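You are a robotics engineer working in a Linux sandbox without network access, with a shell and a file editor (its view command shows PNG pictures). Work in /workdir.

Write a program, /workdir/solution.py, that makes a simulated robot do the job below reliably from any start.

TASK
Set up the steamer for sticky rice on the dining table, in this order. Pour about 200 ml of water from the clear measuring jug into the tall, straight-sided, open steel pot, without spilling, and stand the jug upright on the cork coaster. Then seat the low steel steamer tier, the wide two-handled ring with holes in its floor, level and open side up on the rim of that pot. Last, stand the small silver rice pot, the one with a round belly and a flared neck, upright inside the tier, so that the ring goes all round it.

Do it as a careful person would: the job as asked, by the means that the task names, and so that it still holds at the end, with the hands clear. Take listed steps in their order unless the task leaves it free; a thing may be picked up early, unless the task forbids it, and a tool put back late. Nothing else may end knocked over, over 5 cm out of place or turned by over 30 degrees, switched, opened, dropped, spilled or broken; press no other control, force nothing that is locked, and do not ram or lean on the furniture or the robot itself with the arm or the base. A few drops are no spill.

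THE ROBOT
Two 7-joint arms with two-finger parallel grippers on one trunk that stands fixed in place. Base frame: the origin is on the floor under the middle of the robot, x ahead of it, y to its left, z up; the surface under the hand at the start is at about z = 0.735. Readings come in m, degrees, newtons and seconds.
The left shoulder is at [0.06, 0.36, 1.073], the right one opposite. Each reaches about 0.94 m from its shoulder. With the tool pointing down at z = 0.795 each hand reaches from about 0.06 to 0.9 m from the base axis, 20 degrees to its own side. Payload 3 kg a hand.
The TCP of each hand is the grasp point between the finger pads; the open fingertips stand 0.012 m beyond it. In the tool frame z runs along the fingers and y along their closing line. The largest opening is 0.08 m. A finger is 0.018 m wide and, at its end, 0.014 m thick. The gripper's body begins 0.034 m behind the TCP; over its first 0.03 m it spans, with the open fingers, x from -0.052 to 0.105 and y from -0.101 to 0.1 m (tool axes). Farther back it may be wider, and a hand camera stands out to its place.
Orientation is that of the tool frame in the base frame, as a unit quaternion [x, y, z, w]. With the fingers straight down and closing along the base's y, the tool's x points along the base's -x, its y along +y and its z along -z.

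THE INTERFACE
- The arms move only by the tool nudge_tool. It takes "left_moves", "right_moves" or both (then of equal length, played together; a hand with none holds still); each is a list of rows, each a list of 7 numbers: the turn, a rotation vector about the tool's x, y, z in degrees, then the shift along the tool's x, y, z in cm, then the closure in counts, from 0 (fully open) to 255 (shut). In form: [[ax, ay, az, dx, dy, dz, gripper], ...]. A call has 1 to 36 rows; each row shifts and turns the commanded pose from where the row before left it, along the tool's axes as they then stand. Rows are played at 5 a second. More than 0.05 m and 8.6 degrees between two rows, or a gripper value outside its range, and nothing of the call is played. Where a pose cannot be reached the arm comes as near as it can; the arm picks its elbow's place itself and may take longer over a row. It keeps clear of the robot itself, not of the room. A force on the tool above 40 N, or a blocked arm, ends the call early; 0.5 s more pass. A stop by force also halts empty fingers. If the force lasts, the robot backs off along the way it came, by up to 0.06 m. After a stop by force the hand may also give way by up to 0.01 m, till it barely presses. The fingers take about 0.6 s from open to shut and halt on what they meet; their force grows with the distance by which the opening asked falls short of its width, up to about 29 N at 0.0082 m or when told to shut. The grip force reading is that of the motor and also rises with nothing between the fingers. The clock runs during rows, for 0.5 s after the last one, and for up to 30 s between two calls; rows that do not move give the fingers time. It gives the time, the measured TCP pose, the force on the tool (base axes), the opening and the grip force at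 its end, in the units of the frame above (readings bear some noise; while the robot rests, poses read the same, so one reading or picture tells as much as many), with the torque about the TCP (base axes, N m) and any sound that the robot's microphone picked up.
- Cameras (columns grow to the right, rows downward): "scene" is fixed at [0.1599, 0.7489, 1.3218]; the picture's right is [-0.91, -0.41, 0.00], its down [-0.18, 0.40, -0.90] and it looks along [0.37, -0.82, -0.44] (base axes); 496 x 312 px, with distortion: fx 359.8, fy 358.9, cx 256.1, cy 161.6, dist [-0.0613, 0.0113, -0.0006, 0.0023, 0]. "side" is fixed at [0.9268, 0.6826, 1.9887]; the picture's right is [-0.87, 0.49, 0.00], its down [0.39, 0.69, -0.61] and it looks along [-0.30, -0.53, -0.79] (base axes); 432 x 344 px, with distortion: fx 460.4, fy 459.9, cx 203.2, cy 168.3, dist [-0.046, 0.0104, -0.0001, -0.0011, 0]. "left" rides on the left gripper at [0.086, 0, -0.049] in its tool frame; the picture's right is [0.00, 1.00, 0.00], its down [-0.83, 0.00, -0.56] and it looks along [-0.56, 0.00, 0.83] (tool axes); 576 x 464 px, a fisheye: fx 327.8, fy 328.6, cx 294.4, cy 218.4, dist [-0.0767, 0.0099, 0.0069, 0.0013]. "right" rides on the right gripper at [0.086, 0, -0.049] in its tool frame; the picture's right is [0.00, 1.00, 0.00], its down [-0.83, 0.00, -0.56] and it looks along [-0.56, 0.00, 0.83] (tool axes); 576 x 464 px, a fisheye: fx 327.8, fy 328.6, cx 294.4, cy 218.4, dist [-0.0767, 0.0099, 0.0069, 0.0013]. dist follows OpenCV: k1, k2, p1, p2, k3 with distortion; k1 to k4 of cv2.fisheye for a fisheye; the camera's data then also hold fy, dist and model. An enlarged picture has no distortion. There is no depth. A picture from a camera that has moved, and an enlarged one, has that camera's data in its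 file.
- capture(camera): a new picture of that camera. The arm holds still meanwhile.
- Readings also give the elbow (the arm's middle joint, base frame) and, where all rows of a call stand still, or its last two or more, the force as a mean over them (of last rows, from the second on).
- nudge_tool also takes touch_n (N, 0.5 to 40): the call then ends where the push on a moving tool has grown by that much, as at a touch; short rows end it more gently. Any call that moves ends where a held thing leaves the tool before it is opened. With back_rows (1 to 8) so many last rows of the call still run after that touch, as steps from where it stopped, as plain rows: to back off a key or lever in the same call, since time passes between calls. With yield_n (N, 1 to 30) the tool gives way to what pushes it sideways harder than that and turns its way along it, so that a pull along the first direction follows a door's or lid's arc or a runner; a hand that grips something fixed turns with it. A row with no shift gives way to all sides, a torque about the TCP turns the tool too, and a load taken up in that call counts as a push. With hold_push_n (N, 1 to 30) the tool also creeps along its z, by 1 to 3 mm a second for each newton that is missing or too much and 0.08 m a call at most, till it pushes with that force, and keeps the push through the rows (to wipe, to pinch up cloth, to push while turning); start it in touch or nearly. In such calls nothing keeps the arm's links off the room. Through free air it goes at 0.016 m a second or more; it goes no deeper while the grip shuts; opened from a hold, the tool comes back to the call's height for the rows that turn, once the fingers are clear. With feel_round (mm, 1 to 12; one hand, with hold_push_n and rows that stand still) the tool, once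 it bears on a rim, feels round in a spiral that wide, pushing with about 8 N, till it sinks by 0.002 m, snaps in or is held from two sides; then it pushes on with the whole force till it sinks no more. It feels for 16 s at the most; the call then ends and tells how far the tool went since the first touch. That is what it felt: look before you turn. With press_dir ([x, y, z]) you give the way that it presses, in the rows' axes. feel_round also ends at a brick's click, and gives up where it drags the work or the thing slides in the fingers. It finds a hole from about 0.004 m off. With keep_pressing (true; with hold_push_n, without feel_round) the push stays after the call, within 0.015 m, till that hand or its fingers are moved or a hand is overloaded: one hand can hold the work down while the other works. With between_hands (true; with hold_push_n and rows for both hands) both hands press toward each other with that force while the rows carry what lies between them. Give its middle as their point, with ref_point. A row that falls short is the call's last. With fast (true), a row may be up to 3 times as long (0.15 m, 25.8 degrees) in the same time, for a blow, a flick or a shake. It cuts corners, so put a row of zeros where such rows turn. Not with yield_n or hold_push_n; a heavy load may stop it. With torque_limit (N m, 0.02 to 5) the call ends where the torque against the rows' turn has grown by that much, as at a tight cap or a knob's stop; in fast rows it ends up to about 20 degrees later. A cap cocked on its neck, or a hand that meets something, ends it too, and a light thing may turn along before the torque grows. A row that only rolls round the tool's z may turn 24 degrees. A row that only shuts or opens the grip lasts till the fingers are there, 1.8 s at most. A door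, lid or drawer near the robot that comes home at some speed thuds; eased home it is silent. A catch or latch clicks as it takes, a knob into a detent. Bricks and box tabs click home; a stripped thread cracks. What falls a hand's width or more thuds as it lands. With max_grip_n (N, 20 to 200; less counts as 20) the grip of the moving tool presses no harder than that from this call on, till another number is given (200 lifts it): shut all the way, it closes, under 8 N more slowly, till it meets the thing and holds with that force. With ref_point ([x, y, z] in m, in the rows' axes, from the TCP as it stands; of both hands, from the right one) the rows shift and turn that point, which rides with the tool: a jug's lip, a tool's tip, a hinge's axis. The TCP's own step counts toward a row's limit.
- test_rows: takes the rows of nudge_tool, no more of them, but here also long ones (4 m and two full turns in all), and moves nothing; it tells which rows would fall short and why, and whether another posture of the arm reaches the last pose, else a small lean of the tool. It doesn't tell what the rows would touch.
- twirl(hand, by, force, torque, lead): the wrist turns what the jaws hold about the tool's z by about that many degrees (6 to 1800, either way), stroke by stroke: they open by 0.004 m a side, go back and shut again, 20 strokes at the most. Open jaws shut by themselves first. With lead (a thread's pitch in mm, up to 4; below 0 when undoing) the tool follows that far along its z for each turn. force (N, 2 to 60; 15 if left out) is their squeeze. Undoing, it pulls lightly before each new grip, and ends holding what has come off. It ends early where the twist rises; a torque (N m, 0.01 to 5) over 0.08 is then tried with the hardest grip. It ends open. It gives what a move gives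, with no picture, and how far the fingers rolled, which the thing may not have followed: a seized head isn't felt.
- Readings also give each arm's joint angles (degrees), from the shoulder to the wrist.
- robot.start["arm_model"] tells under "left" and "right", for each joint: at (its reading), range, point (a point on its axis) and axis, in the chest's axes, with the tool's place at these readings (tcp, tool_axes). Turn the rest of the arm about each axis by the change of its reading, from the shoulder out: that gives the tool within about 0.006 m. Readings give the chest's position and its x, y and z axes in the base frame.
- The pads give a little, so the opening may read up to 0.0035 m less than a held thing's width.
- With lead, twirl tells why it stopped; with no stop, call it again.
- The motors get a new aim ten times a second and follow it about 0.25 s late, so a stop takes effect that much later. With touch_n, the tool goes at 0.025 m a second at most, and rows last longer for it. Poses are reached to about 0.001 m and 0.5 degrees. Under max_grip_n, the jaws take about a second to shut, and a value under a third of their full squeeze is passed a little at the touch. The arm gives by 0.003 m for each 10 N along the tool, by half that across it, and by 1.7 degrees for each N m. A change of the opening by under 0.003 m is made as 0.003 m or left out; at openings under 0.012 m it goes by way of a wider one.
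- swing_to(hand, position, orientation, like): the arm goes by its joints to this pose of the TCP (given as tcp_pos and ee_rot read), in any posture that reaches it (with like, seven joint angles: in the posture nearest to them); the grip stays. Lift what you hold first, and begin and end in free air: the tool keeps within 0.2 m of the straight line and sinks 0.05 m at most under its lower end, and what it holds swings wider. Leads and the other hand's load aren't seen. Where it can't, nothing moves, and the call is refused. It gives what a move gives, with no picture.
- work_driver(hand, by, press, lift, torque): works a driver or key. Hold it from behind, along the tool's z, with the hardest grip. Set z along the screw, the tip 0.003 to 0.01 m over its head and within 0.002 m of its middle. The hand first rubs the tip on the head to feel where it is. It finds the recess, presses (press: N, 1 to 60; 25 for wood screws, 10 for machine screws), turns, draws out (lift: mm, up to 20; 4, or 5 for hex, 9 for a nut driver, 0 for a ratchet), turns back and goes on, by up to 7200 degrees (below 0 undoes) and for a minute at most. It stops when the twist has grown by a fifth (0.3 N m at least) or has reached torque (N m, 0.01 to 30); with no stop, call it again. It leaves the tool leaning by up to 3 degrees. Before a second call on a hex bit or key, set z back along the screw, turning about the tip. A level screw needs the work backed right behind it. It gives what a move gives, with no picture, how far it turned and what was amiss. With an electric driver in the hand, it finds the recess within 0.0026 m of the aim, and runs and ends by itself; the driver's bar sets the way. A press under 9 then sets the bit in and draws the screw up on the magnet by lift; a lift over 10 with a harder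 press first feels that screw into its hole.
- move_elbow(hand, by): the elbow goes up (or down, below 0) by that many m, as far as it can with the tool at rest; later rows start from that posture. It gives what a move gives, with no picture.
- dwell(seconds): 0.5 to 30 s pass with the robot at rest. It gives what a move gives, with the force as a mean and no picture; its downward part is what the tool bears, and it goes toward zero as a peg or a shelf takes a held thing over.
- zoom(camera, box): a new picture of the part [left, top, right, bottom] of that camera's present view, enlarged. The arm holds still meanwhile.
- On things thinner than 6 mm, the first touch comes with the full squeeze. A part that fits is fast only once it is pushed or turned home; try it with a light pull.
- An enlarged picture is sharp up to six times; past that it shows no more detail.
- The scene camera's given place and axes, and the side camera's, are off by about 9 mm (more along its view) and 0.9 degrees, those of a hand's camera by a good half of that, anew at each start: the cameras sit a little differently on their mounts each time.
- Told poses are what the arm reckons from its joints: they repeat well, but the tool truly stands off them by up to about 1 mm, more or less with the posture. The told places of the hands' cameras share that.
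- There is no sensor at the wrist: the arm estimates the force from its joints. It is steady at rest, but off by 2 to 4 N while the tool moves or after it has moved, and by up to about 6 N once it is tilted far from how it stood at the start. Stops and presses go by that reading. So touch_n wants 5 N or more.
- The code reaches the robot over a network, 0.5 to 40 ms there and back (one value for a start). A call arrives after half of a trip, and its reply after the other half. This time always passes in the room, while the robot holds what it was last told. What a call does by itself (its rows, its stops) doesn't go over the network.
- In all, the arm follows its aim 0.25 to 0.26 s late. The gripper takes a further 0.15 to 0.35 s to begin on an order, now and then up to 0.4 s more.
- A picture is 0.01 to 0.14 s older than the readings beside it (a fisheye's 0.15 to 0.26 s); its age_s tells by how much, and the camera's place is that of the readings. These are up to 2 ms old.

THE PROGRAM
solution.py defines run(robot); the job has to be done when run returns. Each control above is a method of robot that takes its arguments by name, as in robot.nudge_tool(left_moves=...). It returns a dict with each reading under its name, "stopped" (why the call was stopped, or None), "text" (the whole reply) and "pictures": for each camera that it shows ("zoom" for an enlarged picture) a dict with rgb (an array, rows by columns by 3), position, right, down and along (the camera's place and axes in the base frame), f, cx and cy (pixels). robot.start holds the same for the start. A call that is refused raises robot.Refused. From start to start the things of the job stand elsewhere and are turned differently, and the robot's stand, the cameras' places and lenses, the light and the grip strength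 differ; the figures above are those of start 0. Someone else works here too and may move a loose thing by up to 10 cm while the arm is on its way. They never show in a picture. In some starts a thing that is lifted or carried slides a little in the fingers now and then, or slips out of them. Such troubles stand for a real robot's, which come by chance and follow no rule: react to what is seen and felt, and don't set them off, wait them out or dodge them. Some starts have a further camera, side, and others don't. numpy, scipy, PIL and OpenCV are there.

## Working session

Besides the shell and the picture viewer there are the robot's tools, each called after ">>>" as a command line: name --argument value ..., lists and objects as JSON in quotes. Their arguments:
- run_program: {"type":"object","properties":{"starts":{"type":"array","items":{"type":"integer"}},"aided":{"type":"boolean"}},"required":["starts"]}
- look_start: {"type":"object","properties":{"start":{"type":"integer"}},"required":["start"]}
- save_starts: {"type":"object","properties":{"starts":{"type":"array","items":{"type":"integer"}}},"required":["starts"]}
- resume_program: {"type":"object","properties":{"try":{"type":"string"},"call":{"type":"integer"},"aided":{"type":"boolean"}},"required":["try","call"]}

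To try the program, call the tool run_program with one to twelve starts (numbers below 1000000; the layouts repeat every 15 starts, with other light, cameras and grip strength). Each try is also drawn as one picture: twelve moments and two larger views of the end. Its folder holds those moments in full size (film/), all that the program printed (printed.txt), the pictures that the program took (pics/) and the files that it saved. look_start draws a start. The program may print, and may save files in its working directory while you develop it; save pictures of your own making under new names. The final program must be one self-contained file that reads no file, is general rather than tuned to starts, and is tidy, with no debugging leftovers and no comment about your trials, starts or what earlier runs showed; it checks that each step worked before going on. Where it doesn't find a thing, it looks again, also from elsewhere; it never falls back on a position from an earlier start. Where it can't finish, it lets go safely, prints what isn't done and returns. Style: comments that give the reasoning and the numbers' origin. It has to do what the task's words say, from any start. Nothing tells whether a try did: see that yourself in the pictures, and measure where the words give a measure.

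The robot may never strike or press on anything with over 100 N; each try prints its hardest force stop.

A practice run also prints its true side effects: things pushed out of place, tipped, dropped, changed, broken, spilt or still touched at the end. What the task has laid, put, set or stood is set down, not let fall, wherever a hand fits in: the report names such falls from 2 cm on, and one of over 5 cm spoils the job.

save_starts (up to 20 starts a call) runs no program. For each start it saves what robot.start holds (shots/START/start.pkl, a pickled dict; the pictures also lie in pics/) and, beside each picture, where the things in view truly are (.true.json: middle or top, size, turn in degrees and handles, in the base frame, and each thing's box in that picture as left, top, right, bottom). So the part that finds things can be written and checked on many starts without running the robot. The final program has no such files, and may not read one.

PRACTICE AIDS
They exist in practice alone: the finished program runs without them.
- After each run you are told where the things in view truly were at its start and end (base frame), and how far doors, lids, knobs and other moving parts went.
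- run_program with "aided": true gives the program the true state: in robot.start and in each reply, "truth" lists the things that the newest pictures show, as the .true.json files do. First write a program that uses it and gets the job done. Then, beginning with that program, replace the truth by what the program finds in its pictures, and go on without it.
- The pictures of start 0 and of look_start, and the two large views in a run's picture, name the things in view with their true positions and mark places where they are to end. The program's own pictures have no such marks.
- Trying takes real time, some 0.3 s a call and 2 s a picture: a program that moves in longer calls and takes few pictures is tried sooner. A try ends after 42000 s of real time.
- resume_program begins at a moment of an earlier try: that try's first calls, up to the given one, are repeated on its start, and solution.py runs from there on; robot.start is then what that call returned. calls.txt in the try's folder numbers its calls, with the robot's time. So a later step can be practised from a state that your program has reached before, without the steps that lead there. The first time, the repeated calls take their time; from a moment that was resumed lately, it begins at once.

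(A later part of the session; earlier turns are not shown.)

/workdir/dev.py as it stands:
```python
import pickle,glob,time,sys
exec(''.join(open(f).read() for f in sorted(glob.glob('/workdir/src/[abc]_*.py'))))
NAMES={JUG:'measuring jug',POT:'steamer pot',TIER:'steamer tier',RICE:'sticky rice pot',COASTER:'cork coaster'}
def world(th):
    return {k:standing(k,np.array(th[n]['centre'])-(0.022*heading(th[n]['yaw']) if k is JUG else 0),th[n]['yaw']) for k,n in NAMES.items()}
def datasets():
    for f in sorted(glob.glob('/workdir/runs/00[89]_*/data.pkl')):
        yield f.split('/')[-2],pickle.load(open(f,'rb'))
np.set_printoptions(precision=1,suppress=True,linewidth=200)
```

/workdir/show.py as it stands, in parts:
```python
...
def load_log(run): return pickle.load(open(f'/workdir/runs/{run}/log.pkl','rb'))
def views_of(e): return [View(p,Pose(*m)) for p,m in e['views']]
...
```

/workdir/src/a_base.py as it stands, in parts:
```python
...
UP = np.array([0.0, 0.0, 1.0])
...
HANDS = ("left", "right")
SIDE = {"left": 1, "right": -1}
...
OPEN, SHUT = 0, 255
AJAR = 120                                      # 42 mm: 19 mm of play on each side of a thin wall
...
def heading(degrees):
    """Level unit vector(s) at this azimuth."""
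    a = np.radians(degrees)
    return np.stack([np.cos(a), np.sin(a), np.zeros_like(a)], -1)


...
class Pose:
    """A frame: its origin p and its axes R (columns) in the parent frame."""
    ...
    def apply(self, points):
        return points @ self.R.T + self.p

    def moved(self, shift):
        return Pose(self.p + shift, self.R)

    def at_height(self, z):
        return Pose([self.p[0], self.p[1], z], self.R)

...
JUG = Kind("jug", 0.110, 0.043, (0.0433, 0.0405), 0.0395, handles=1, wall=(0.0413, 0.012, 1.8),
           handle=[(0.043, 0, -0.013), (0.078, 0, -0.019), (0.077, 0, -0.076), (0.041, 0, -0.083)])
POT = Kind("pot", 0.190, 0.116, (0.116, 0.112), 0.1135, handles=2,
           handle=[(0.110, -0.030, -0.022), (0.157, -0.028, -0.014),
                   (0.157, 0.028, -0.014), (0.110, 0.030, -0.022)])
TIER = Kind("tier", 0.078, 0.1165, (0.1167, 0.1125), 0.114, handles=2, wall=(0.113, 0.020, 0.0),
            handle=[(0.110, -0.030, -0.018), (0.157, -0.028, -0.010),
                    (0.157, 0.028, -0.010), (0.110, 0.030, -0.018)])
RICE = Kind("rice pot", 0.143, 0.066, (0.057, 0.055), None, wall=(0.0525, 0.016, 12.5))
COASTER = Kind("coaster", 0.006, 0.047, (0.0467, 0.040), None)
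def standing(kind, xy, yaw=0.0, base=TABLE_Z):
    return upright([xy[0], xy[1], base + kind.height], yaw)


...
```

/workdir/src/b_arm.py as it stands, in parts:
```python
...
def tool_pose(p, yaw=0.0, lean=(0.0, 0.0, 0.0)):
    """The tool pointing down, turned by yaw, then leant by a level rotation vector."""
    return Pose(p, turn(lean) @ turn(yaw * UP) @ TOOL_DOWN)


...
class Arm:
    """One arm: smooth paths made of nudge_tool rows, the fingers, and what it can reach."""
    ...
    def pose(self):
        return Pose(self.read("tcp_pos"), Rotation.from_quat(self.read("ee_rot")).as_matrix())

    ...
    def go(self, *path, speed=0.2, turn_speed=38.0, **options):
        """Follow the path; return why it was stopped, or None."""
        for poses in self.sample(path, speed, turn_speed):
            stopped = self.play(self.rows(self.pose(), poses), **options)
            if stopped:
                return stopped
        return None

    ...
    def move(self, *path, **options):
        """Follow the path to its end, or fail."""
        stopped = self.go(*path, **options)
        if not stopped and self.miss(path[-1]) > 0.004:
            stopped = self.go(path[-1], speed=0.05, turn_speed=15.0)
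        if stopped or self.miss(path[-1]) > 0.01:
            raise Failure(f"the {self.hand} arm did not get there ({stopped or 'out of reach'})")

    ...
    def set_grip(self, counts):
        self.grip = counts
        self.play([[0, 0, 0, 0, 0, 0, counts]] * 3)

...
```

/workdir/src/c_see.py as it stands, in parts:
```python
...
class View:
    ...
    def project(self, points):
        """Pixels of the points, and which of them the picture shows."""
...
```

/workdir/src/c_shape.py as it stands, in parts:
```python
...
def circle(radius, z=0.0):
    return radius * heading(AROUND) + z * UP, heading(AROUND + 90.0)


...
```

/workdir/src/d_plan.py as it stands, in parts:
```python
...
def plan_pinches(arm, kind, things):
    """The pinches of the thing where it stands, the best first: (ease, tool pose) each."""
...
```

>>> run_program --starts '[1,32,33,34,36,38,42,43,44,45,46,47]' --aided true

```text
start 1: the program ran to its end; ended at 95 s after 47 calls; force stops 0; side effects: none; picture: runs/018_start1/film.png
truly, at the start (base frame, m): measuring jug middle [0.527, 0.082, 0.79], turned 95.0 degrees; steamer pot middle [0.74, 0.13, 0.83], turned 90.0 degrees; cork coaster middle [0.395, 0.114, 0.738], turned -3.0 degrees; steamer tier middle [0.516, -0.241, 0.774], turned 8.0 degrees; sticky rice pot middle [0.504, 0.284, 0.806], turned -112.0 degrees
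truly, at the end (base frame, m): measuring jug middle [0.527, 0.082, 0.79], turned 95.0 degrees; steamer pot middle [0.74, 0.13, 0.83], turned 90.0 degrees; cork coaster middle [0.395, 0.114, 0.738], turned -3.0 degrees; steamer tier middle [0.516, -0.241, 0.774], turned 8.0 degrees; sticky rice pot middle [0.498, 0.296, 0.806], turned -99.0 degrees
grip t 10.1 z 0.8637 open 0.0047 gf 36.8 Fz 0.8  ([0.501, 0.288, 0.807], 1)
lifted t 16.5 z 1.1437 open 0.0047 gf 36.8 Fz -2.3  ([0.5, 0.289, 1.087], 1)
carried t 22.7 z 1.1437 open 0.0047 gf 37.3 Fz -3.0  ([0.501, 0.288, 1.087], 1)
  end t 33.4 z 0.9221 open 0.0425 gf 0.0 Fz -1.4  ([0.501, 0.288, 0.806], 0)
lifted t 47.4 z 1.1432 open 0.0027 gf 36.4 Fz -3.0  ([0.5, 0.296, 1.075], 1)
carried t 53.6 z 1.1426 open 0.0027 gf 37.4 Fz -1.8  ([0.501, 0.296, 1.075], 1)
  end t 63.5 z 0.9404 open 0.0425 gf 0.1 Fz -0.8  ([0.502, 0.294, 0.806], 0)
lifted t 77.5 z 1.1425 open 0.0027 gf 36.9 Fz -2.0  ([0.496, 0.295, 1.086], 0)
carried t 83.7 z 1.1417 open 0.0027 gf 36.4 Fz -3.5  ([0.498, 0.296, 1.086], 0)
  end t 94.5 z 0.922 open 0.0417 gf 0.1 Fz -1.0  ([0.498, 0.296, 0.806], 0)

start 32: the program ran to its end; ended at 96 s after 47 calls; force stops 0; side effects: none; picture: runs/018_start32/film.png
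truly, at the start (base frame, m): measuring jug middle [0.5, 0.09, 0.79], turned 90.0 degrees; steamer pot middle [0.717, 0.199, 0.83], turned -95.0 degrees; cork coaster middle [0.46, 0.19, 0.738], turned 90.0 degrees; steamer tier middle [0.427, -0.199, 0.774], turned 73.0 degrees; sticky rice pot middle [0.489, 0.333, 0.806], turned 177.0 degrees
truly, at the end (base frame, m): measuring jug middle [0.5, 0.09, 0.79], turned 90.0 degrees; steamer pot middle [0.717, 0.199, 0.83], turned -95.0 degrees; cork coaster middle [0.46, 0.19, 0.738], turned 90.0 degrees; steamer tier middle [0.427, -0.199, 0.774], turned 73.0 degrees; sticky rice pot middle [0.479, 0.335, 0.806], turned 179.0 degrees
grip t 10.2 z 0.8631 open 0.0059 gf 22.8 Fz 7.3  ([0.486, 0.334, 0.807], 0)
lifted t 16.6 z 1.1429 open 0.0056 gf 22.9 Fz -2.7  ([0.485, 0.333, 1.086], 1)
carried t 22.9 z 1.1433 open 0.0056 gf 23.0 Fz -1.8  ([0.485, 0.333, 1.086], 1)
  end t 33.8 z 0.9226 open 0.0426 gf 0.0 Fz 0.6  ([0.485, 0.333, 0.806], 0)
lifted t 47.8 z 1.1434 open 0.0056 gf 22.3 Fz -2.0  ([0.48, 0.333, 1.087], 1)
carried t 54.1 z 1.142 open 0.0056 gf 22.7 Fz -1.5  ([0.481, 0.333, 1.085], 1)
  end t 65.0 z 0.9224 open 0.0426 gf 0.0 Fz -0.2  ([0.482, 0.333, 0.806], 0)
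lifted t 79.5 z 1.1433 open 0.0056 gf 22.6 Fz -2.4  ([0.478, 0.334, 1.086], 1)
carried t 85.6 z 1.1431 open 0.0056 gf 23.3 Fz -1.8  ([0.478, 0.334, 1.086], 1)
  end t 96.2 z 0.9249 open 0.0426 gf 0.0 Fz 0.1  ([0.479, 0.335, 0.806], 0)

start 33: the program ran to its end; ended at 97 s after 47 calls; force stops 0; side effects: none; picture: runs/018_start33/film.png
truly, at the start (base frame, m): measuring jug middle [0.454, -0.035, 0.79], turned -15.0 degrees; steamer pot middle [0.74, 0.08, 0.83], turned 90.0 degrees; cork coaster middle [0.46, 0.09, 0.738], turned 90.0 degrees; steamer tier middle [0.56, -0.27, 0.774], turned 90.0 degrees; sticky rice pot middle [0.479, 0.227, 0.806], turned 100.0 degrees
truly, at the end (base frame, m): measuring jug middle [0.454, -0.035, 0.79], turned -15.0 degrees; steamer pot middle [0.74, 0.08, 0.83], turned 90.0 degrees; cork coaster middle [0.46, 0.09, 0.738], turned 90.0 degrees; steamer tier middle [0.56, -0.27, 0.774], turned 90.0 degrees; sticky rice pot middle [0.468, 0.236, 0.806], turned 109.0 degrees
grip t 10.8 z 0.8619 open 0.0041 gf 22.1 Fz 3.4  ([0.476, 0.232, 0.807], 0)
lifted t 17.2 z 1.1425 open 0.0031 gf 21.5 Fz -2.2  ([0.474, 0.232, 1.086], 2)
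carried t 23.5 z 1.1421 open 0.0031 gf 22.2 Fz -2.3  ([0.475, 0.232, 1.086], 2)
  end t 34.2 z 0.9217 open 0.0419 gf 0.1 Fz -0.2  ([0.475, 0.233, 0.806], 0)
lifted t 48.6 z 1.1418 open 0.0029 gf 22.3 Fz -2.4  ([0.471, 0.235, 1.086], 0)
carried t 54.8 z 1.1421 open 0.0029 gf 22.1 Fz -2.0  ([0.472, 0.236, 1.086], 0)
  end t 65.7 z 0.9215 open 0.0419 gf 0.0 Fz 0.5  ([0.472, 0.236, 0.806], 0)
lifted t 79.7 z 1.1416 open 0.0029 gf 21.8 Fz -3.1  ([0.467, 0.236, 1.086], 0)
carried t 85.9 z 1.1421 open 0.0029 gf 21.5 Fz -0.6  ([0.468, 0.236, 1.087], 0)
  end t 96.7 z 0.9212 open 0.0419 gf 0.1 Fz 0.3  ([0.468, 0.236, 0.806], 0)

start 34: the program ran to its end; ended at 84 s after 42 calls; force stops 0; side effects: none; picture: runs/018_start34/film.png
truly, at the start (base frame, m): measuring jug middle [0.5, -0.01, 0.79], turned 90.0 degrees; steamer pot middle [0.74, 0.08, 0.83], turned 90.0 degrees; cork coaster middle [0.46, 0.09, 0.738], turned 90.0 degrees; steamer tier middle [0.572, -0.235, 0.774], turned 176.0 degrees; sticky rice pot middle [0.54, 0.21, 0.806], turned 90.0 degrees
truly, at the end (base frame, m): measuring jug middle [0.5, -0.01, 0.79], turned 90.0 degrees; steamer pot middle [0.74, 0.08, 0.83], turned 90.0 degrees; cork coaster middle [0.46, 0.09, 0.738], turned 90.0 degrees; steamer tier middle [0.572, -0.235, 0.774], turned 176.0 degrees; sticky rice pot middle [0.586, 0.236, 0.806], turned 78.0 degrees
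grip t 10.3 z 0.8626 open 0.0 gf 24.8 Fz 1.4  ([0.596, 0.243, 0.806], 0)
lifted t 16.8 z 1.1436 open 0.0 gf 24.2 Fz -0.6  ([0.596, 0.243, 0.806], 0)
  end t 20.9 z 1.2036 open 0.042 gf 0.1 Fz -1.3  ([0.596, 0.243, 0.806], 0)
lifted t 35.7 z 1.1421 open 0.0043 gf 35.7 Fz -2.3  ([0.59, 0.24, 1.086], 1)
carried t 41.9 z 1.1428 open 0.0043 gf 35.6 Fz -1.1  ([0.592, 0.24, 1.087], 1)
  end t 53.0 z 0.9217 open 0.0423 gf 0.1 Fz 0.3  ([0.591, 0.24, 0.806], 0)
lifted t 66.9 z 1.144 open 0.003 gf 36.2 Fz -3.0  ([0.586, 0.235, 1.087], 1)
carried t 73.0 z 1.1423 open 0.003 gf 36.2 Fz -1.6  ([0.585, 0.236, 1.085], 1)
  end t 84.3 z 0.9223 open 0.042 gf 0.0 Fz 0.4  ([0.586, 0.236, 0.806], 0)

start 36: the program ran to its end; ended at 95 s after 47 calls; force stops 0; side effects: none; picture: runs/018_start36/film.png
truly, at the start (base frame, m): measuring jug middle [0.449, -0.047, 0.79], turned 143.0 degrees; steamer pot middle [0.74, 0.08, 0.83], turned 90.0 degrees; cork coaster middle [0.46, 0.09, 0.738], turned 90.0 degrees; steamer tier middle [0.441, -0.335, 0.774], turned -107.0 degrees; sticky rice pot middle [0.599, 0.339, 0.806], turned 68.0 degrees
truly, at the end (base frame, m): measuring jug middle [0.449, -0.047, 0.79], turned 143.0 degrees; steamer pot middle [0.74, 0.08, 0.83], turned 90.0 degrees; cork coaster middle [0.46, 0.09, 0.738], turned 90.0 degrees; steamer tier middle [0.441, -0.335, 0.774], turned -107.0 degrees; sticky rice pot middle [0.588, 0.33, 0.806], turned 51.0 degrees; oilcloth clip middle [0.839, 0.534, 0.723], turned 90.0 degrees
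grip t 10.1 z 0.8637 open 0.0054 gf 22.3 Fz 2.1  ([0.595, 0.336, 0.807], 1)
lifted t 16.6 z 1.1445 open 0.0047 gf 21.6 Fz -2.9  ([0.595, 0.338, 1.086], 2)
carried t 22.8 z 1.1435 open 0.0047 gf 22.5 Fz -2.3  ([0.596, 0.337, 1.085], 2)
  end t 33.6 z 0.9255 open 0.0428 gf 0.2 Fz -1.1  ([0.594, 0.336, 0.806], 0)
lifted t 47.7 z 1.1442 open 0.0036 gf 21.7 Fz -3.7  ([0.588, 0.333, 1.087], 2)
carried t 54.0 z 1.1424 open 0.0029 gf 21.9 Fz -1.9  ([0.59, 0.334, 1.085], 2)
  end t 64.7 z 0.9235 open 0.0418 gf 0.1 Fz -2.1  ([0.589, 0.332, 0.806], 0)
lifted t 78.7 z 1.1424 open 0.0029 gf 22.2 Fz -3.6  ([0.587, 0.332, 1.071], 1)
carried t 84.9 z 1.1416 open 0.0029 gf 22.3 Fz -3.4  ([0.589, 0.334, 1.071], 1)
  end t 95.3 z 0.9368 open 0.0428 gf 0.0 Fz -2.0  ([0.588, 0.33, 0.806], 0)

start 38: the program ran to its end; ended at 97 s after 47 calls; force stops 0; side effects: none; picture: runs/018_start38/film.png
truly, at the start (base frame, m): measuring jug middle [0.5, 0.04, 0.79], turned 90.0 degrees; steamer pot middle [0.74, 0.13, 0.83], turned 90.0 degrees; cork coaster middle [0.483, 0.173, 0.738], turned 180.0 degrees; steamer tier middle [0.56, -0.22, 0.774], turned 90.0 degrees; sticky rice pot middle [0.521, 0.319, 0.806], turned -71.0 degrees
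truly, at the end (base frame, m): measuring jug middle [0.5, 0.04, 0.79], turned 90.0 degrees; steamer pot middle [0.74, 0.13, 0.83], turned 90.0 degrees; cork coaster middle [0.483, 0.173, 0.738], turned 180.0 degrees; steamer tier middle [0.56, -0.22, 0.774], turned 90.0 degrees; sticky rice pot middle [0.508, 0.331, 0.806], turned -58.0 degrees
grip t 10.5 z 0.8631 open 0.005 gf 36.1 Fz 2.0  ([0.517, 0.322, 0.807], 1)
lifted t 17.0 z 1.1433 open 0.005 gf 36.0 Fz -2.4  ([0.516, 0.322, 1.087], 1)
carried t 23.2 z 1.1429 open 0.005 gf 36.2 Fz -1.6  ([0.518, 0.322, 1.087], 1)
  end t 34.0 z 0.9222 open 0.0418 gf 0.1 Fz -1.5  ([0.516, 0.322, 0.806], 0)
lifted t 48.2 z 1.1439 open 0.004 gf 36.4 Fz -1.8  ([0.51, 0.327, 1.086], 2)
carried t 54.5 z 1.1436 open 0.004 gf 36.3 Fz -0.6  ([0.512, 0.327, 1.087], 1)
  end t 65.2 z 0.9225 open 0.0422 gf 0.1 Fz -0.6  ([0.512, 0.326, 0.806], 0)
lifted t 79.4 z 1.1432 open 0.0028 gf 35.8 Fz -2.1  ([0.506, 0.33, 1.087], 0)
carried t 85.7 z 1.1433 open 0.0028 gf 36.5 Fz -1.1  ([0.507, 0.331, 1.086], 1)
  end t 96.6 z 0.9226 open 0.0418 gf 0.0 Fz -0.2  ([0.508, 0.331, 0.806], 0)

start 42: the program ran to its end; ended at 97 s after 47 calls; force stops 0; side effects: none; picture: runs/018_start42/film.png
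truly, at the start (base frame, m): measuring jug middle [0.399, -0.018, 0.79], turned 84.0 degrees; steamer pot middle [0.74, 0.13, 0.83], turned 90.0 degrees; cork coaster middle [0.46, 0.14, 0.738], turned 90.0 degrees; steamer tier middle [0.434, -0.343, 0.774], turned -177.0 degrees; sticky rice pot middle [0.54, 0.26, 0.806], turned 90.0 degrees
truly, at the end (base frame, m): measuring jug middle [0.399, -0.018, 0.79], turned 84.0 degrees; steamer pot middle [0.74, 0.13, 0.83], turned 90.0 degrees; cork coaster middle [0.46, 0.14, 0.738], turned 90.0 degrees; steamer tier middle [0.434, -0.343, 0.774], turned -177.0 degrees; sticky rice pot middle [0.524, 0.252, 0.806], turned 77.0 degrees
grip t 10.6 z 0.8629 open 0.0047 gf 39.4 Fz 2.0  ([0.536, 0.258, 0.807], 0)
lifted t 17.1 z 1.1429 open 0.0047 gf 39.1 Fz -1.5  ([0.534, 0.258, 1.086], 1)
carried t 23.4 z 1.1427 open 0.0047 gf 38.9 Fz -1.5  ([0.536, 0.259, 1.086], 1)
  end t 34.5 z 0.9185 open 0.0428 gf 0.1 Fz 0.3  ([0.535, 0.258, 0.806], 0)
lifted t 48.7 z 1.1439 open 0.0029 gf 38.7 Fz -2.0  ([0.529, 0.253, 1.087], 1)
carried t 55.0 z 1.1427 open 0.0029 gf 38.5 Fz -1.3  ([0.53, 0.252, 1.086], 1)
  end t 66.0 z 0.9224 open 0.0418 gf 0.1 Fz 1.0  ([0.529, 0.252, 0.806], 0)
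lifted t 80.0 z 1.1439 open 0.0029 gf 39.2 Fz -1.8  ([0.524, 0.253, 1.087], 1)
carried t 86.3 z 1.1428 open 0.0029 gf 38.8 Fz -1.2  ([0.524, 0.252, 1.086], 1)
  end t 97.2 z 0.9234 open 0.0418 gf 0.2 Fz 0.4  ([0.524, 0.252, 0.806], 0)

start 43: the program ran to its end; ended at 97 s after 47 calls; force stops 0; side effects: none; picture: runs/018_start43/film.png
truly, at the start (base frame, m): measuring jug middle [0.46, 0.005, 0.79], turned 10.0 degrees; steamer pot middle [0.69, 0.13, 0.83], turned 90.0 degrees; cork coaster middle [0.41, 0.14, 0.738], turned 90.0 degrees; steamer tier middle [0.553, -0.23, 0.774], turned 90.0 degrees; sticky rice pot middle [0.481, 0.33, 0.806], turned 80.0 degrees
truly, at the end (base frame, m): measuring jug middle [0.46, 0.005, 0.79], turned 10.0 degrees; steamer pot middle [0.69, 0.13, 0.83], turned 90.0 degrees; cork coaster middle [0.41, 0.14, 0.738], turned 90.0 degrees; steamer tier middle [0.553, -0.23, 0.774], turned 90.0 degrees; sticky rice pot middle [0.465, 0.336, 0.806], turned 86.0 degrees
grip t 10.4 z 0.8631 open 0.0029 gf 27.1 Fz 3.6  ([0.476, 0.336, 0.807], 0)
lifted t 16.9 z 1.1434 open 0.0029 gf 27.3 Fz -2.9  ([0.474, 0.336, 1.087], 1)
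carried t 23.3 z 1.143 open 0.0029 gf 26.8 Fz -2.5  ([0.476, 0.336, 1.086], 1)
  end t 34.1 z 0.9227 open 0.0418 gf 0.0 Fz -2.1  ([0.474, 0.336, 0.806], 0)
lifted t 48.4 z 1.1424 open 0.0029 gf 27.6 Fz -3.1  ([0.469, 0.337, 1.086], 0)
carried t 54.7 z 1.1431 open 0.0029 gf 26.5 Fz -4.6  ([0.47, 0.337, 1.087], 1)
  end t 65.4 z 0.922 open 0.0418 gf 0.0 Fz -1.7  ([0.469, 0.336, 0.806], 0)
lifted t 79.9 z 1.1431 open 0.0029 gf 26.9 Fz -4.0  ([0.463, 0.337, 1.087], 1)
carried t 86.2 z 1.1419 open 0.0029 gf 26.8 Fz -2.9  ([0.464, 0.337, 1.086], 1)
  end t 97.2 z 0.9212 open 0.0418 gf 0.1 Fz -1.4  ([0.465, 0.336, 0.806], 0)

start 44: the program ran to its end; ended at 97 s after 47 calls; force stops 0; side effects: none; picture: runs/018_start44/film.png
truly, at the start (base frame, m): measuring jug middle [0.417, 0.017, 0.79], turned -172.0 degrees; steamer pot middle [0.74, 0.13, 0.83], turned 90.0 degrees; cork coaster middle [0.46, 0.14, 0.738], turned 90.0 degrees; steamer tier middle [0.537, -0.205, 0.774], turned 11.0 degrees; sticky rice pot middle [0.54, 0.26, 0.806], turned 90.0 degrees
truly, at the end (base frame, m): measuring jug middle [0.417, 0.017, 0.79], turned -172.0 degrees; steamer pot middle [0.74, 0.13, 0.83], turned 90.0 degrees; cork coaster middle [0.46, 0.14, 0.738], turned 90.0 degrees; steamer tier middle [0.537, -0.205, 0.774], turned 11.0 degrees; sticky rice pot middle [0.523, 0.257, 0.806], turned 78.0 degrees
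grip t 10.4 z 0.8629 open 0.0044 gf 40.0 Fz 3.3  ([0.535, 0.258, 0.807], 1)
lifted t 16.9 z 1.143 open 0.0037 gf 40.4 Fz -2.4  ([0.535, 0.258, 1.086], 3)
carried t 23.0 z 1.1432 open 0.0037 gf 39.8 Fz -1.6  ([0.535, 0.259, 1.086], 2)
  end t 34.0 z 0.9233 open 0.0425 gf 0.1 Fz 0.4  ([0.533, 0.258, 0.806], 0)
lifted t 48.5 z 1.1432 open 0.003 gf 40.2 Fz -2.2  ([0.527, 0.258, 1.086], 1)
carried t 54.6 z 1.1435 open 0.003 gf 39.6 Fz 0.0  ([0.528, 0.256, 1.087], 0)
  end t 65.5 z 0.9228 open 0.0418 gf 0.1 Fz 0.5  ([0.528, 0.256, 0.806], 0)
lifted t 79.7 z 1.1423 open 0.003 gf 40.0 Fz -2.2  ([0.522, 0.257, 1.086], 0)
carried t 86.0 z 1.1418 open 0.003 gf 39.5 Fz -1.4  ([0.524, 0.257, 1.086], 1)
  end t 96.9 z 0.9221 open 0.0418 gf 0.1 Fz 0.0  ([0.523, 0.257, 0.806], 0)

start 45: the program ran to its end; ended at 96 s after 47 calls; force stops 0; side effects: none; picture: runs/018_start45/film.png
truly, at the start (base frame, m): measuring jug middle [0.5, 0.04, 0.79], turned 90.0 degrees; steamer pot middle [0.74, 0.13, 0.83], turned 90.0 degrees; cork coaster middle [0.46, 0.14, 0.738], turned 90.0 degrees; steamer tier middle [0.522, -0.221, 0.774], turned -22.0 degrees; sticky rice pot middle [0.521, 0.311, 0.806], turned -76.0 degrees
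truly, at the end (base frame, m): measuring jug middle [0.5, 0.04, 0.79], turned 90.0 degrees; steamer pot middle [0.74, 0.13, 0.83], turned 90.0 degrees; cork coaster middle [0.46, 0.14, 0.738], turned 90.0 degrees; steamer tier middle [0.522, -0.221, 0.774], turned -22.0 degrees; sticky rice pot middle [0.51, 0.32, 0.806], turned -60.0 degrees
grip t 10.3 z 0.8633 open 0.0055 gf 34.9 Fz 7.1  ([0.517, 0.313, 0.807], 1)
lifted t 16.7 z 1.1434 open 0.0055 gf 35.1 Fz -3.2  ([0.516, 0.313, 1.086], 1)
carried t 22.9 z 1.1432 open 0.0055 gf 35.5 Fz -2.5  ([0.517, 0.314, 1.086], 2)
  end t 33.6 z 0.9224 open 0.0425 gf 0.0 Fz -1.1  ([0.517, 0.312, 0.806], 0)
lifted t 47.7 z 1.1438 open 0.0055 gf 34.9 Fz -2.8  ([0.513, 0.316, 1.086], 1)
carried t 53.7 z 1.1447 open 0.0055 gf 35.0 Fz -1.8  ([0.513, 0.314, 1.087], 1)
  end t 64.7 z 0.9237 open 0.042 gf 0.1 Fz 2.5  ([0.514, 0.314, 0.806], 0)
lifted t 78.8 z 1.1428 open 0.0037 gf 35.4 Fz -1.8  ([0.508, 0.32, 1.086], 2)
carried t 85.0 z 1.1426 open 0.0037 gf 35.0 Fz -0.4  ([0.509, 0.319, 1.086], 2)
  end t 95.8 z 0.9236 open 0.042 gf 0.1 Fz 0.0  ([0.51, 0.32, 0.806], 0)

start 46: the program ran to its end; ended at 87 s after 43 calls; force stops 0; side effects: none; picture: runs/018_start46/film.png
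truly, at the start (base frame, m): measuring jug middle [0.527, 0.082, 0.79], turned 95.0 degrees; steamer pot middle [0.74, 0.13, 0.83], turned 90.0 degrees; cork coaster middle [0.395, 0.114, 0.738], turned -3.0 degrees; steamer tier middle [0.516, -0.241, 0.774], turned 8.0 degrees; sticky rice pot middle [0.504, 0.284, 0.806], turned -112.0 degrees
truly, at the end (base frame, m): measuring jug middle [0.527, 0.082, 0.79], turned 95.0 degrees; steamer pot middle [0.74, 0.13, 0.83], turned 90.0 degrees; cork coaster middle [0.395, 0.114, 0.738], turned -3.0 degrees; steamer tier middle [0.516, -0.241, 0.774], turned 8.0 degrees; sticky rice pot middle [0.57, 0.3, 0.806], turned -110.0 degrees
grip t 10.4 z 0.8618 open 0.0 gf 16.0 Fz 2.1  ([0.575, 0.297, 0.806], 0)
lifted t 17.0 z 1.1416 open 0.0 gf 15.8 Fz -1.9  ([0.575, 0.297, 0.806], 0)
  end t 20.9 z 1.2016 open 0.0418 gf 0.1 Fz -0.8  ([0.575, 0.297, 0.806], 0)
lifted t 36.0 z 1.1435 open 0.0055 gf 20.1 Fz -3.4  ([0.571, 0.298, 1.086], 1)
carried t 42.4 z 1.1434 open 0.0055 gf 19.5 Fz -2.1  ([0.571, 0.298, 1.086], 1)
  end t 53.5 z 0.923 open 0.0426 gf 0.0 Fz -0.2  ([0.573, 0.298, 0.806], 0)
lifted t 67.6 z 1.1444 open 0.0055 gf 20.0 Fz -2.0  ([0.568, 0.3, 1.087], 1)
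carried t 73.9 z 1.1433 open 0.0055 gf 19.9 Fz -0.9  ([0.57, 0.3, 1.086], 1)
  end t 86.9 z 0.9233 open 0.0426 gf 0.1 Fz 0.2  ([0.57, 0.3, 0.806], 0)

start 47: the program ran to its end; ended at 96 s after 47 calls; force stops 0; side effects: none; picture: runs/018_start47/film.png
truly, at the start (base frame, m): measuring jug middle [0.5, 0.09, 0.79], turned 90.0 degrees; steamer pot middle [0.717, 0.199, 0.83], turned -95.0 degrees; cork coaster middle [0.46, 0.19, 0.738], turned 90.0 degrees; steamer tier middle [0.427, -0.199, 0.774], turned 73.0 degrees; sticky rice pot middle [0.489, 0.333, 0.806], turned 177.0 degrees
truly, at the end (base frame, m): measuring jug middle [0.5, 0.09, 0.79], turned 90.0 degrees; steamer pot middle [0.717, 0.199, 0.83], turned -95.0 degrees; cork coaster middle [0.46, 0.19, 0.738], turned 90.0 degrees; steamer tier middle [0.427, -0.199, 0.774], turned 73.0 degrees; sticky rice pot middle [0.479, 0.334, 0.806], turned 178.0 degrees
grip t 10.3 z 0.8629 open 0.0057 gf 44.1 Fz 8.5  ([0.486, 0.333, 0.807], 1)
lifted t 16.7 z 1.1428 open 0.0056 gf 44.7 Fz -2.9  ([0.485, 0.334, 1.086], 1)
carried t 23.0 z 1.1438 open 0.0056 gf 44.0 Fz -1.5  ([0.486, 0.335, 1.087], 1)
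  end t 34.2 z 0.923 open 0.0426 gf 0.1 Fz -0.7  ([0.485, 0.333, 0.806], 0)
lifted t 48.1 z 1.1431 open 0.0056 gf 44.0 Fz -3.0  ([0.48, 0.335, 1.086], 1)
carried t 54.4 z 1.1437 open 0.0056 gf 44.2 Fz -2.3  ([0.481, 0.334, 1.087], 1)
  end t 65.2 z 0.923 open 0.0426 gf 0.1 Fz -0.5  ([0.482, 0.334, 0.806], 0)
lifted t 79.1 z 1.144 open 0.0056 gf 44.0 Fz -2.6  ([0.478, 0.336, 1.087], 1)
carried t 85.3 z 1.1437 open 0.0056 gf 44.6 Fz -1.6  ([0.48, 0.335, 1.086], 1)
  end t 96.1 z 0.9232 open 0.0426 gf 0.1 Fz -1.5  ([0.479, 0.334, 0.806], 0)
```

```bash
cd /workdir && ls runs | tail -16 && tail -5 ex9.py && sed -n 116,136p runs/014_start33/calls.txt | tr '\n' ';'; echo; sed -n 116,136p runs/014_start36/calls.txt | tr '\n' ';'; python - <<'EOF'
from show import *
# profile of the rice pot: overlay candidate rings on a side view
L=load_log('014_start33'); e=L[37]; v=views_of(e)[1]; P=Pose(*e['pose'])
im=cv2.resize(v.rgb.astype(np.uint8),None,fx=3,fy=3,interpolation=cv2.INTER_CUBIC)
for (r,d),col in (((0.057,0),(0,255,0)),((0.049,0.035),(255,255,0)),((0.066,0.085),(0,255,255))):
    px,_=v.project(P.apply(circle(r,-d)[0]))
    for u,w in px[::2]: cv2.circle(im,(int(3*u+1),int(3*w+1)),2,col,-1)
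cv2.imwrite('v/m.png',im[400:1200,400:1100,::-1])
EOF
```

```text
014_start41
015_start33
016_start33
017_start33
018_start1
018_start32
018_start33
018_start34
018_start36
018_start38
018_start42
018_start43
018_start44
018_start45
018_start46
018_start47
        t=show('lifted')
        if not s and t and t['centre'][2]>0.9:
            a.go(tool.moved([0.12,0,0.28]),tool.moved(0.28*UP),speed=0.1); a.rest(2); t=show('carried')
            a.go(tool.moved(0.035*UP),speed=0.1); a.go(tool.moved(-0.005*UP),speed=0.02,touch_n=8)
        a.set_grip(free); a.move(a.pose().moved(0.06*UP),speed=0.06); t=show('  end')
116 182.2 s nudge_tool;117 183.2 s dwell;118 183.2 s capture;119 187.2 s nudge_tool;120 188.2 s dwell;121 188.2 s capture;122 188.2 s zoom;123 188.4 s test_rows;124 193.5 s nudge_tool;125 194.6 s dwell;126 194.6 s capture;127 194.6 s zoom;128 197.9 s nudge_tool;129 198.9 s dwell;130 198.9 s capture;131 198.9 s zoom;132 200.6 s nudge_tool;133 202.6 s nudge_tool;134 204.1 s nudge_tool;135 205.8 s nudge_tool;136 208.2 s nudge_tool;
116 187.8 s nudge_tool;117 188.8 s dwell;118 188.8 s capture;119 193.1 s nudge_tool;120 194.1 s dwell;121 194.1 s capture;122 194.2 s zoom;123 194.3 s test_rows;124 199.5 s nudge_tool;125 200.5 s dwell;126 200.5 s capture;127 200.5 s zoom;128 203.8 s nudge_tool;129 204.8 s dwell;130 204.8 s capture;131 204.8 s zoom;132 206.5 s nudge_tool;133 208.4 s nudge_tool;134 210.1 s nudge_tool;135 211.8 s nudge_tool;136 214.1 s nudge_tool;
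```

View /workdir/v/m.png

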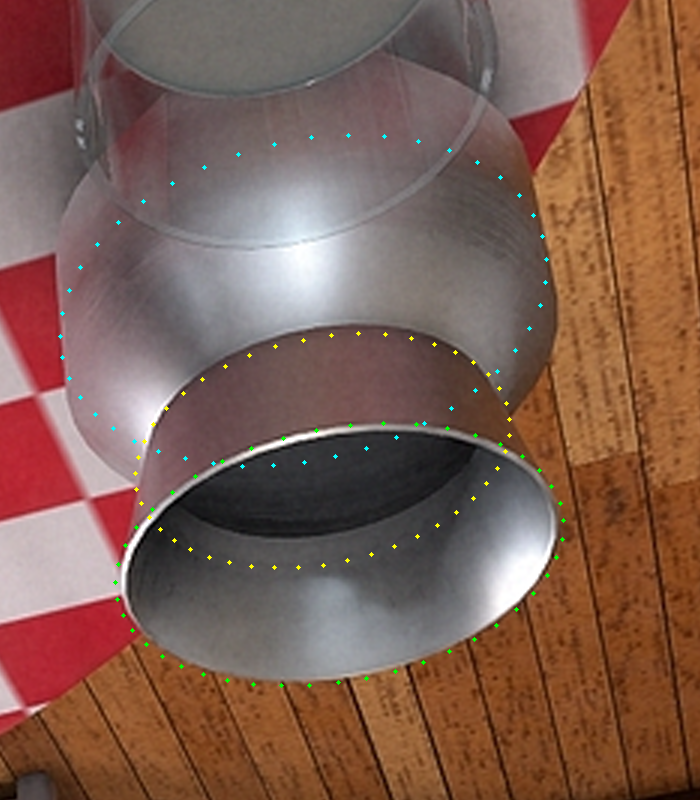

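```bash
cd /workdir && (cat src/a_base.py src/b_arm.py; echo 'GRIP="pinch"; N=2; WHERE=0; RAD=0.047; DEPTH=0.027; LEAN=14; YAW=0'; cat ex9.py) > solution.py
```

```text
(no output)
```

>>> resume_program --try "014_start33" --call 123 --aided true

```text
start 33: the program ran to its end; ended at 252 s after 32 calls; force stops 0; side effects: none; picture: runs/019_start33/film.png
truly, at the start (base frame, m): measuring jug middle [0.454, -0.035, 0.79], turned -15.0 degrees; steamer pot middle [0.74, 0.08, 0.83], turned 90.0 degrees; cork coaster middle [0.46, 0.09, 0.738], turned 90.0 degrees; steamer tier middle [0.56, -0.27, 0.774], turned 90.0 degrees; sticky rice pot middle [0.479, 0.227, 0.806], turned 100.0 degrees
truly, at the end (base frame, m): measuring jug middle [0.461, 0.071, 0.796], turned -91.0 degrees; steamer pot middle [0.74, 0.08, 0.83], turned 90.0 degrees; cork coaster middle [0.46, 0.09, 0.738], turned 90.0 degrees; steamer tier middle [0.738, 0.08, 0.964], turned 86.0 degrees; sticky rice pot middle [0.483, 0.225, 0.806], turned 108.0 degrees
grip t 199.0 z 0.8513 open 0.0043 gf 22.1 Fz 1.5  ([0.479, 0.229, 0.807], 0)
lifted t 205.5 z 1.1317 open 0.0029 gf 21.9 Fz -1.6  ([0.482, 0.227, 1.072], 4)
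carried t 211.6 z 1.1314 open 0.0029 gf 22.5 Fz -1.7  ([0.482, 0.226, 1.072], 4)
  end t 221.7 z 0.9282 open 0.0419 gf 0.1 Fz -0.6  ([0.481, 0.223, 0.806], 0)
lifted t 236.1 z 1.1325 open 0.0029 gf 21.8 Fz -0.6  ([0.483, 0.225, 1.083], 1)
carried t 242.1 z 1.1311 open 0.0029 gf 22.0 Fz -1.7  ([0.482, 0.224, 1.082], 1)
  end t 252.5 z 0.9163 open 0.0419 gf 0.0 Fz -0.3  ([0.483, 0.225, 0.806], 0)
```

>>> resume_program --try "014_start36" --call 123 --aided true

```text
start 36: the program ran to its end; ended at 258 s after 32 calls; force stops 0; side effects: none; picture: runs/020_start36/film.png
truly, at the start (base frame, m): measuring jug middle [0.449, -0.047, 0.79], turned 143.0 degrees; steamer pot middle [0.74, 0.08, 0.83], turned 90.0 degrees; cork coaster middle [0.46, 0.09, 0.738], turned 90.0 degrees; steamer tier middle [0.441, -0.335, 0.774], turned -107.0 degrees; sticky rice pot middle [0.599, 0.339, 0.806], turned 68.0 degrees
truly, at the end (base frame, m): measuring jug middle [0.442, 0.098, 0.796], turned 153.0 degrees; steamer pot middle [0.74, 0.08, 0.83], turned 90.0 degrees; cork coaster middle [0.46, 0.09, 0.738], turned 90.0 degrees; steamer tier middle [0.741, 0.077, 0.964], turned -63.0 degrees; sticky rice pot middle [0.603, 0.336, 0.806], turned 52.0 degrees; oilcloth clip middle [0.839, 0.534, 0.723], turned 90.0 degrees
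grip t 205.0 z 0.8514 open 0.0054 gf 22.0 Fz 0.6  ([0.598, 0.337, 0.807], 1)
lifted t 211.5 z 1.1315 open 0.005 gf 22.5 Fz -3.8  ([0.6, 0.339, 1.075], 2)
carried t 217.7 z 1.1317 open 0.005 gf 21.4 Fz -2.7  ([0.602, 0.339, 1.076], 2)
  end t 228.0 z 0.9227 open 0.0421 gf 0.0 Fz -1.1  ([0.601, 0.337, 0.806], 0)
lifted t 242.1 z 1.1325 open 0.0029 gf 22.0 Fz -3.8  ([0.602, 0.335, 1.072], 4)
carried t 248.3 z 1.1298 open 0.0029 gf 22.2 Fz -2.4  ([0.603, 0.335, 1.069], 4)
  end t 258.2 z 0.9287 open 0.0418 gf 0.0 Fz -1.5  ([0.603, 0.336, 0.806], 0)
```

```bash
cd /workdir && cat > ex10.py <<'EOF'

NAMES={JUG:'measuring jug',POT:'steamer pot',TIER:'steamer tier',RICE:'sticky rice pot',COASTER:'cork coaster'}
RICE.wall=(0.047,0.027,14.0); TIER.wall=(0.113,0.027,0.0)
def run(robot):
    arms={h:Arm(robot,h) for h in HANDS}
    th={t['name']:t for t in robot.start['truth']}
    def truth(kind):
        for cam in ('scene','right','left'):
            got={t['name']:t for t in robot.capture(camera=cam).get('truth') or []}; th.update(got)
            if NAMES[kind] in got: return got[NAMES[kind]]
    def world(): return {k:standing(k,np.array(th[n]['centre'])-(0.022*heading(th[n]['yaw']) if k is JUG else 0),th[n]['yaw']) for k,n in NAMES.items() if n in th}
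    for h,a in arms.items(): a.grip=AJAR; a.move(tool_pose([0.42,0.45*SIDE[h],1.2]))
    out={RICE:[],TIER:[]}
    try:
      for kind,a,n in ((RICE,arms['left'],8),(TIER,arms['right'],4)):
        for k in range(n):
            t=truth(kind)
            if not t or t.get('tilt',0)>10 or t['centre'][2]<0.76: out[kind].append('DOWN %s'%(t and t['centre'])); break
            tool=plan_pinches(a,kind,world())[0][1]; c0=t['centre'][2]
            if k==0: a.move(tool.at_height(1.05))
            a.move(tool.moved(0.045*UP))
            if np.linalg.norm(np.subtract(truth(kind)['centre'],t['centre']))>0.01:
                a.move(a.pose().at_height(1.05)); tool=plan_pinches(a,kind,world())[0][1]; a.move(tool.at_height(1.05),tool.moved(0.045*UP))
            s0=a.go(tool,speed=0.025,touch_n=12); a.set_grip(SHUT)
            tool=a.pose(); H=0.28 if kind is RICE else 0.2
            s=a.go(tool.moved(0.02*UP),speed=0.03) or a.go(tool.moved(H*UP),speed=0.08)
            t=truth(kind)
            if s or t['centre'][2]<c0+0.1: out[kind].append('LOST@%.0f'%(1000*(a.pose().p[2]-tool.p[2])))
            else:
                out[kind].append('%.0f/%d%s'%(1000*(c0+a.pose().p[2]-tool.p[2]-t['centre'][2]),t.get('tilt',0),'!' if s0 else ''))
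                a.go(tool.moved(0.035*UP),speed=0.15); a.go(tool.moved(-0.005*UP),speed=0.025,touch_n=8)
            a.set_grip(AJAR); a.move(a.pose().moved(0.06*UP),speed=0.08)
        a.move(a.pose().at_height(1.1),tool_pose([0.42,0.45*SIDE[a.hand],1.2]))
    except Failure as e: print(e)
    print('rice',*out[RICE],'| tier',*out[TIER])
EOF
cat src/a_base.py src/b_arm.py src/d_plan.py ex10.py > solution.py; python -c "import solution"
```

```text
(no output)
```

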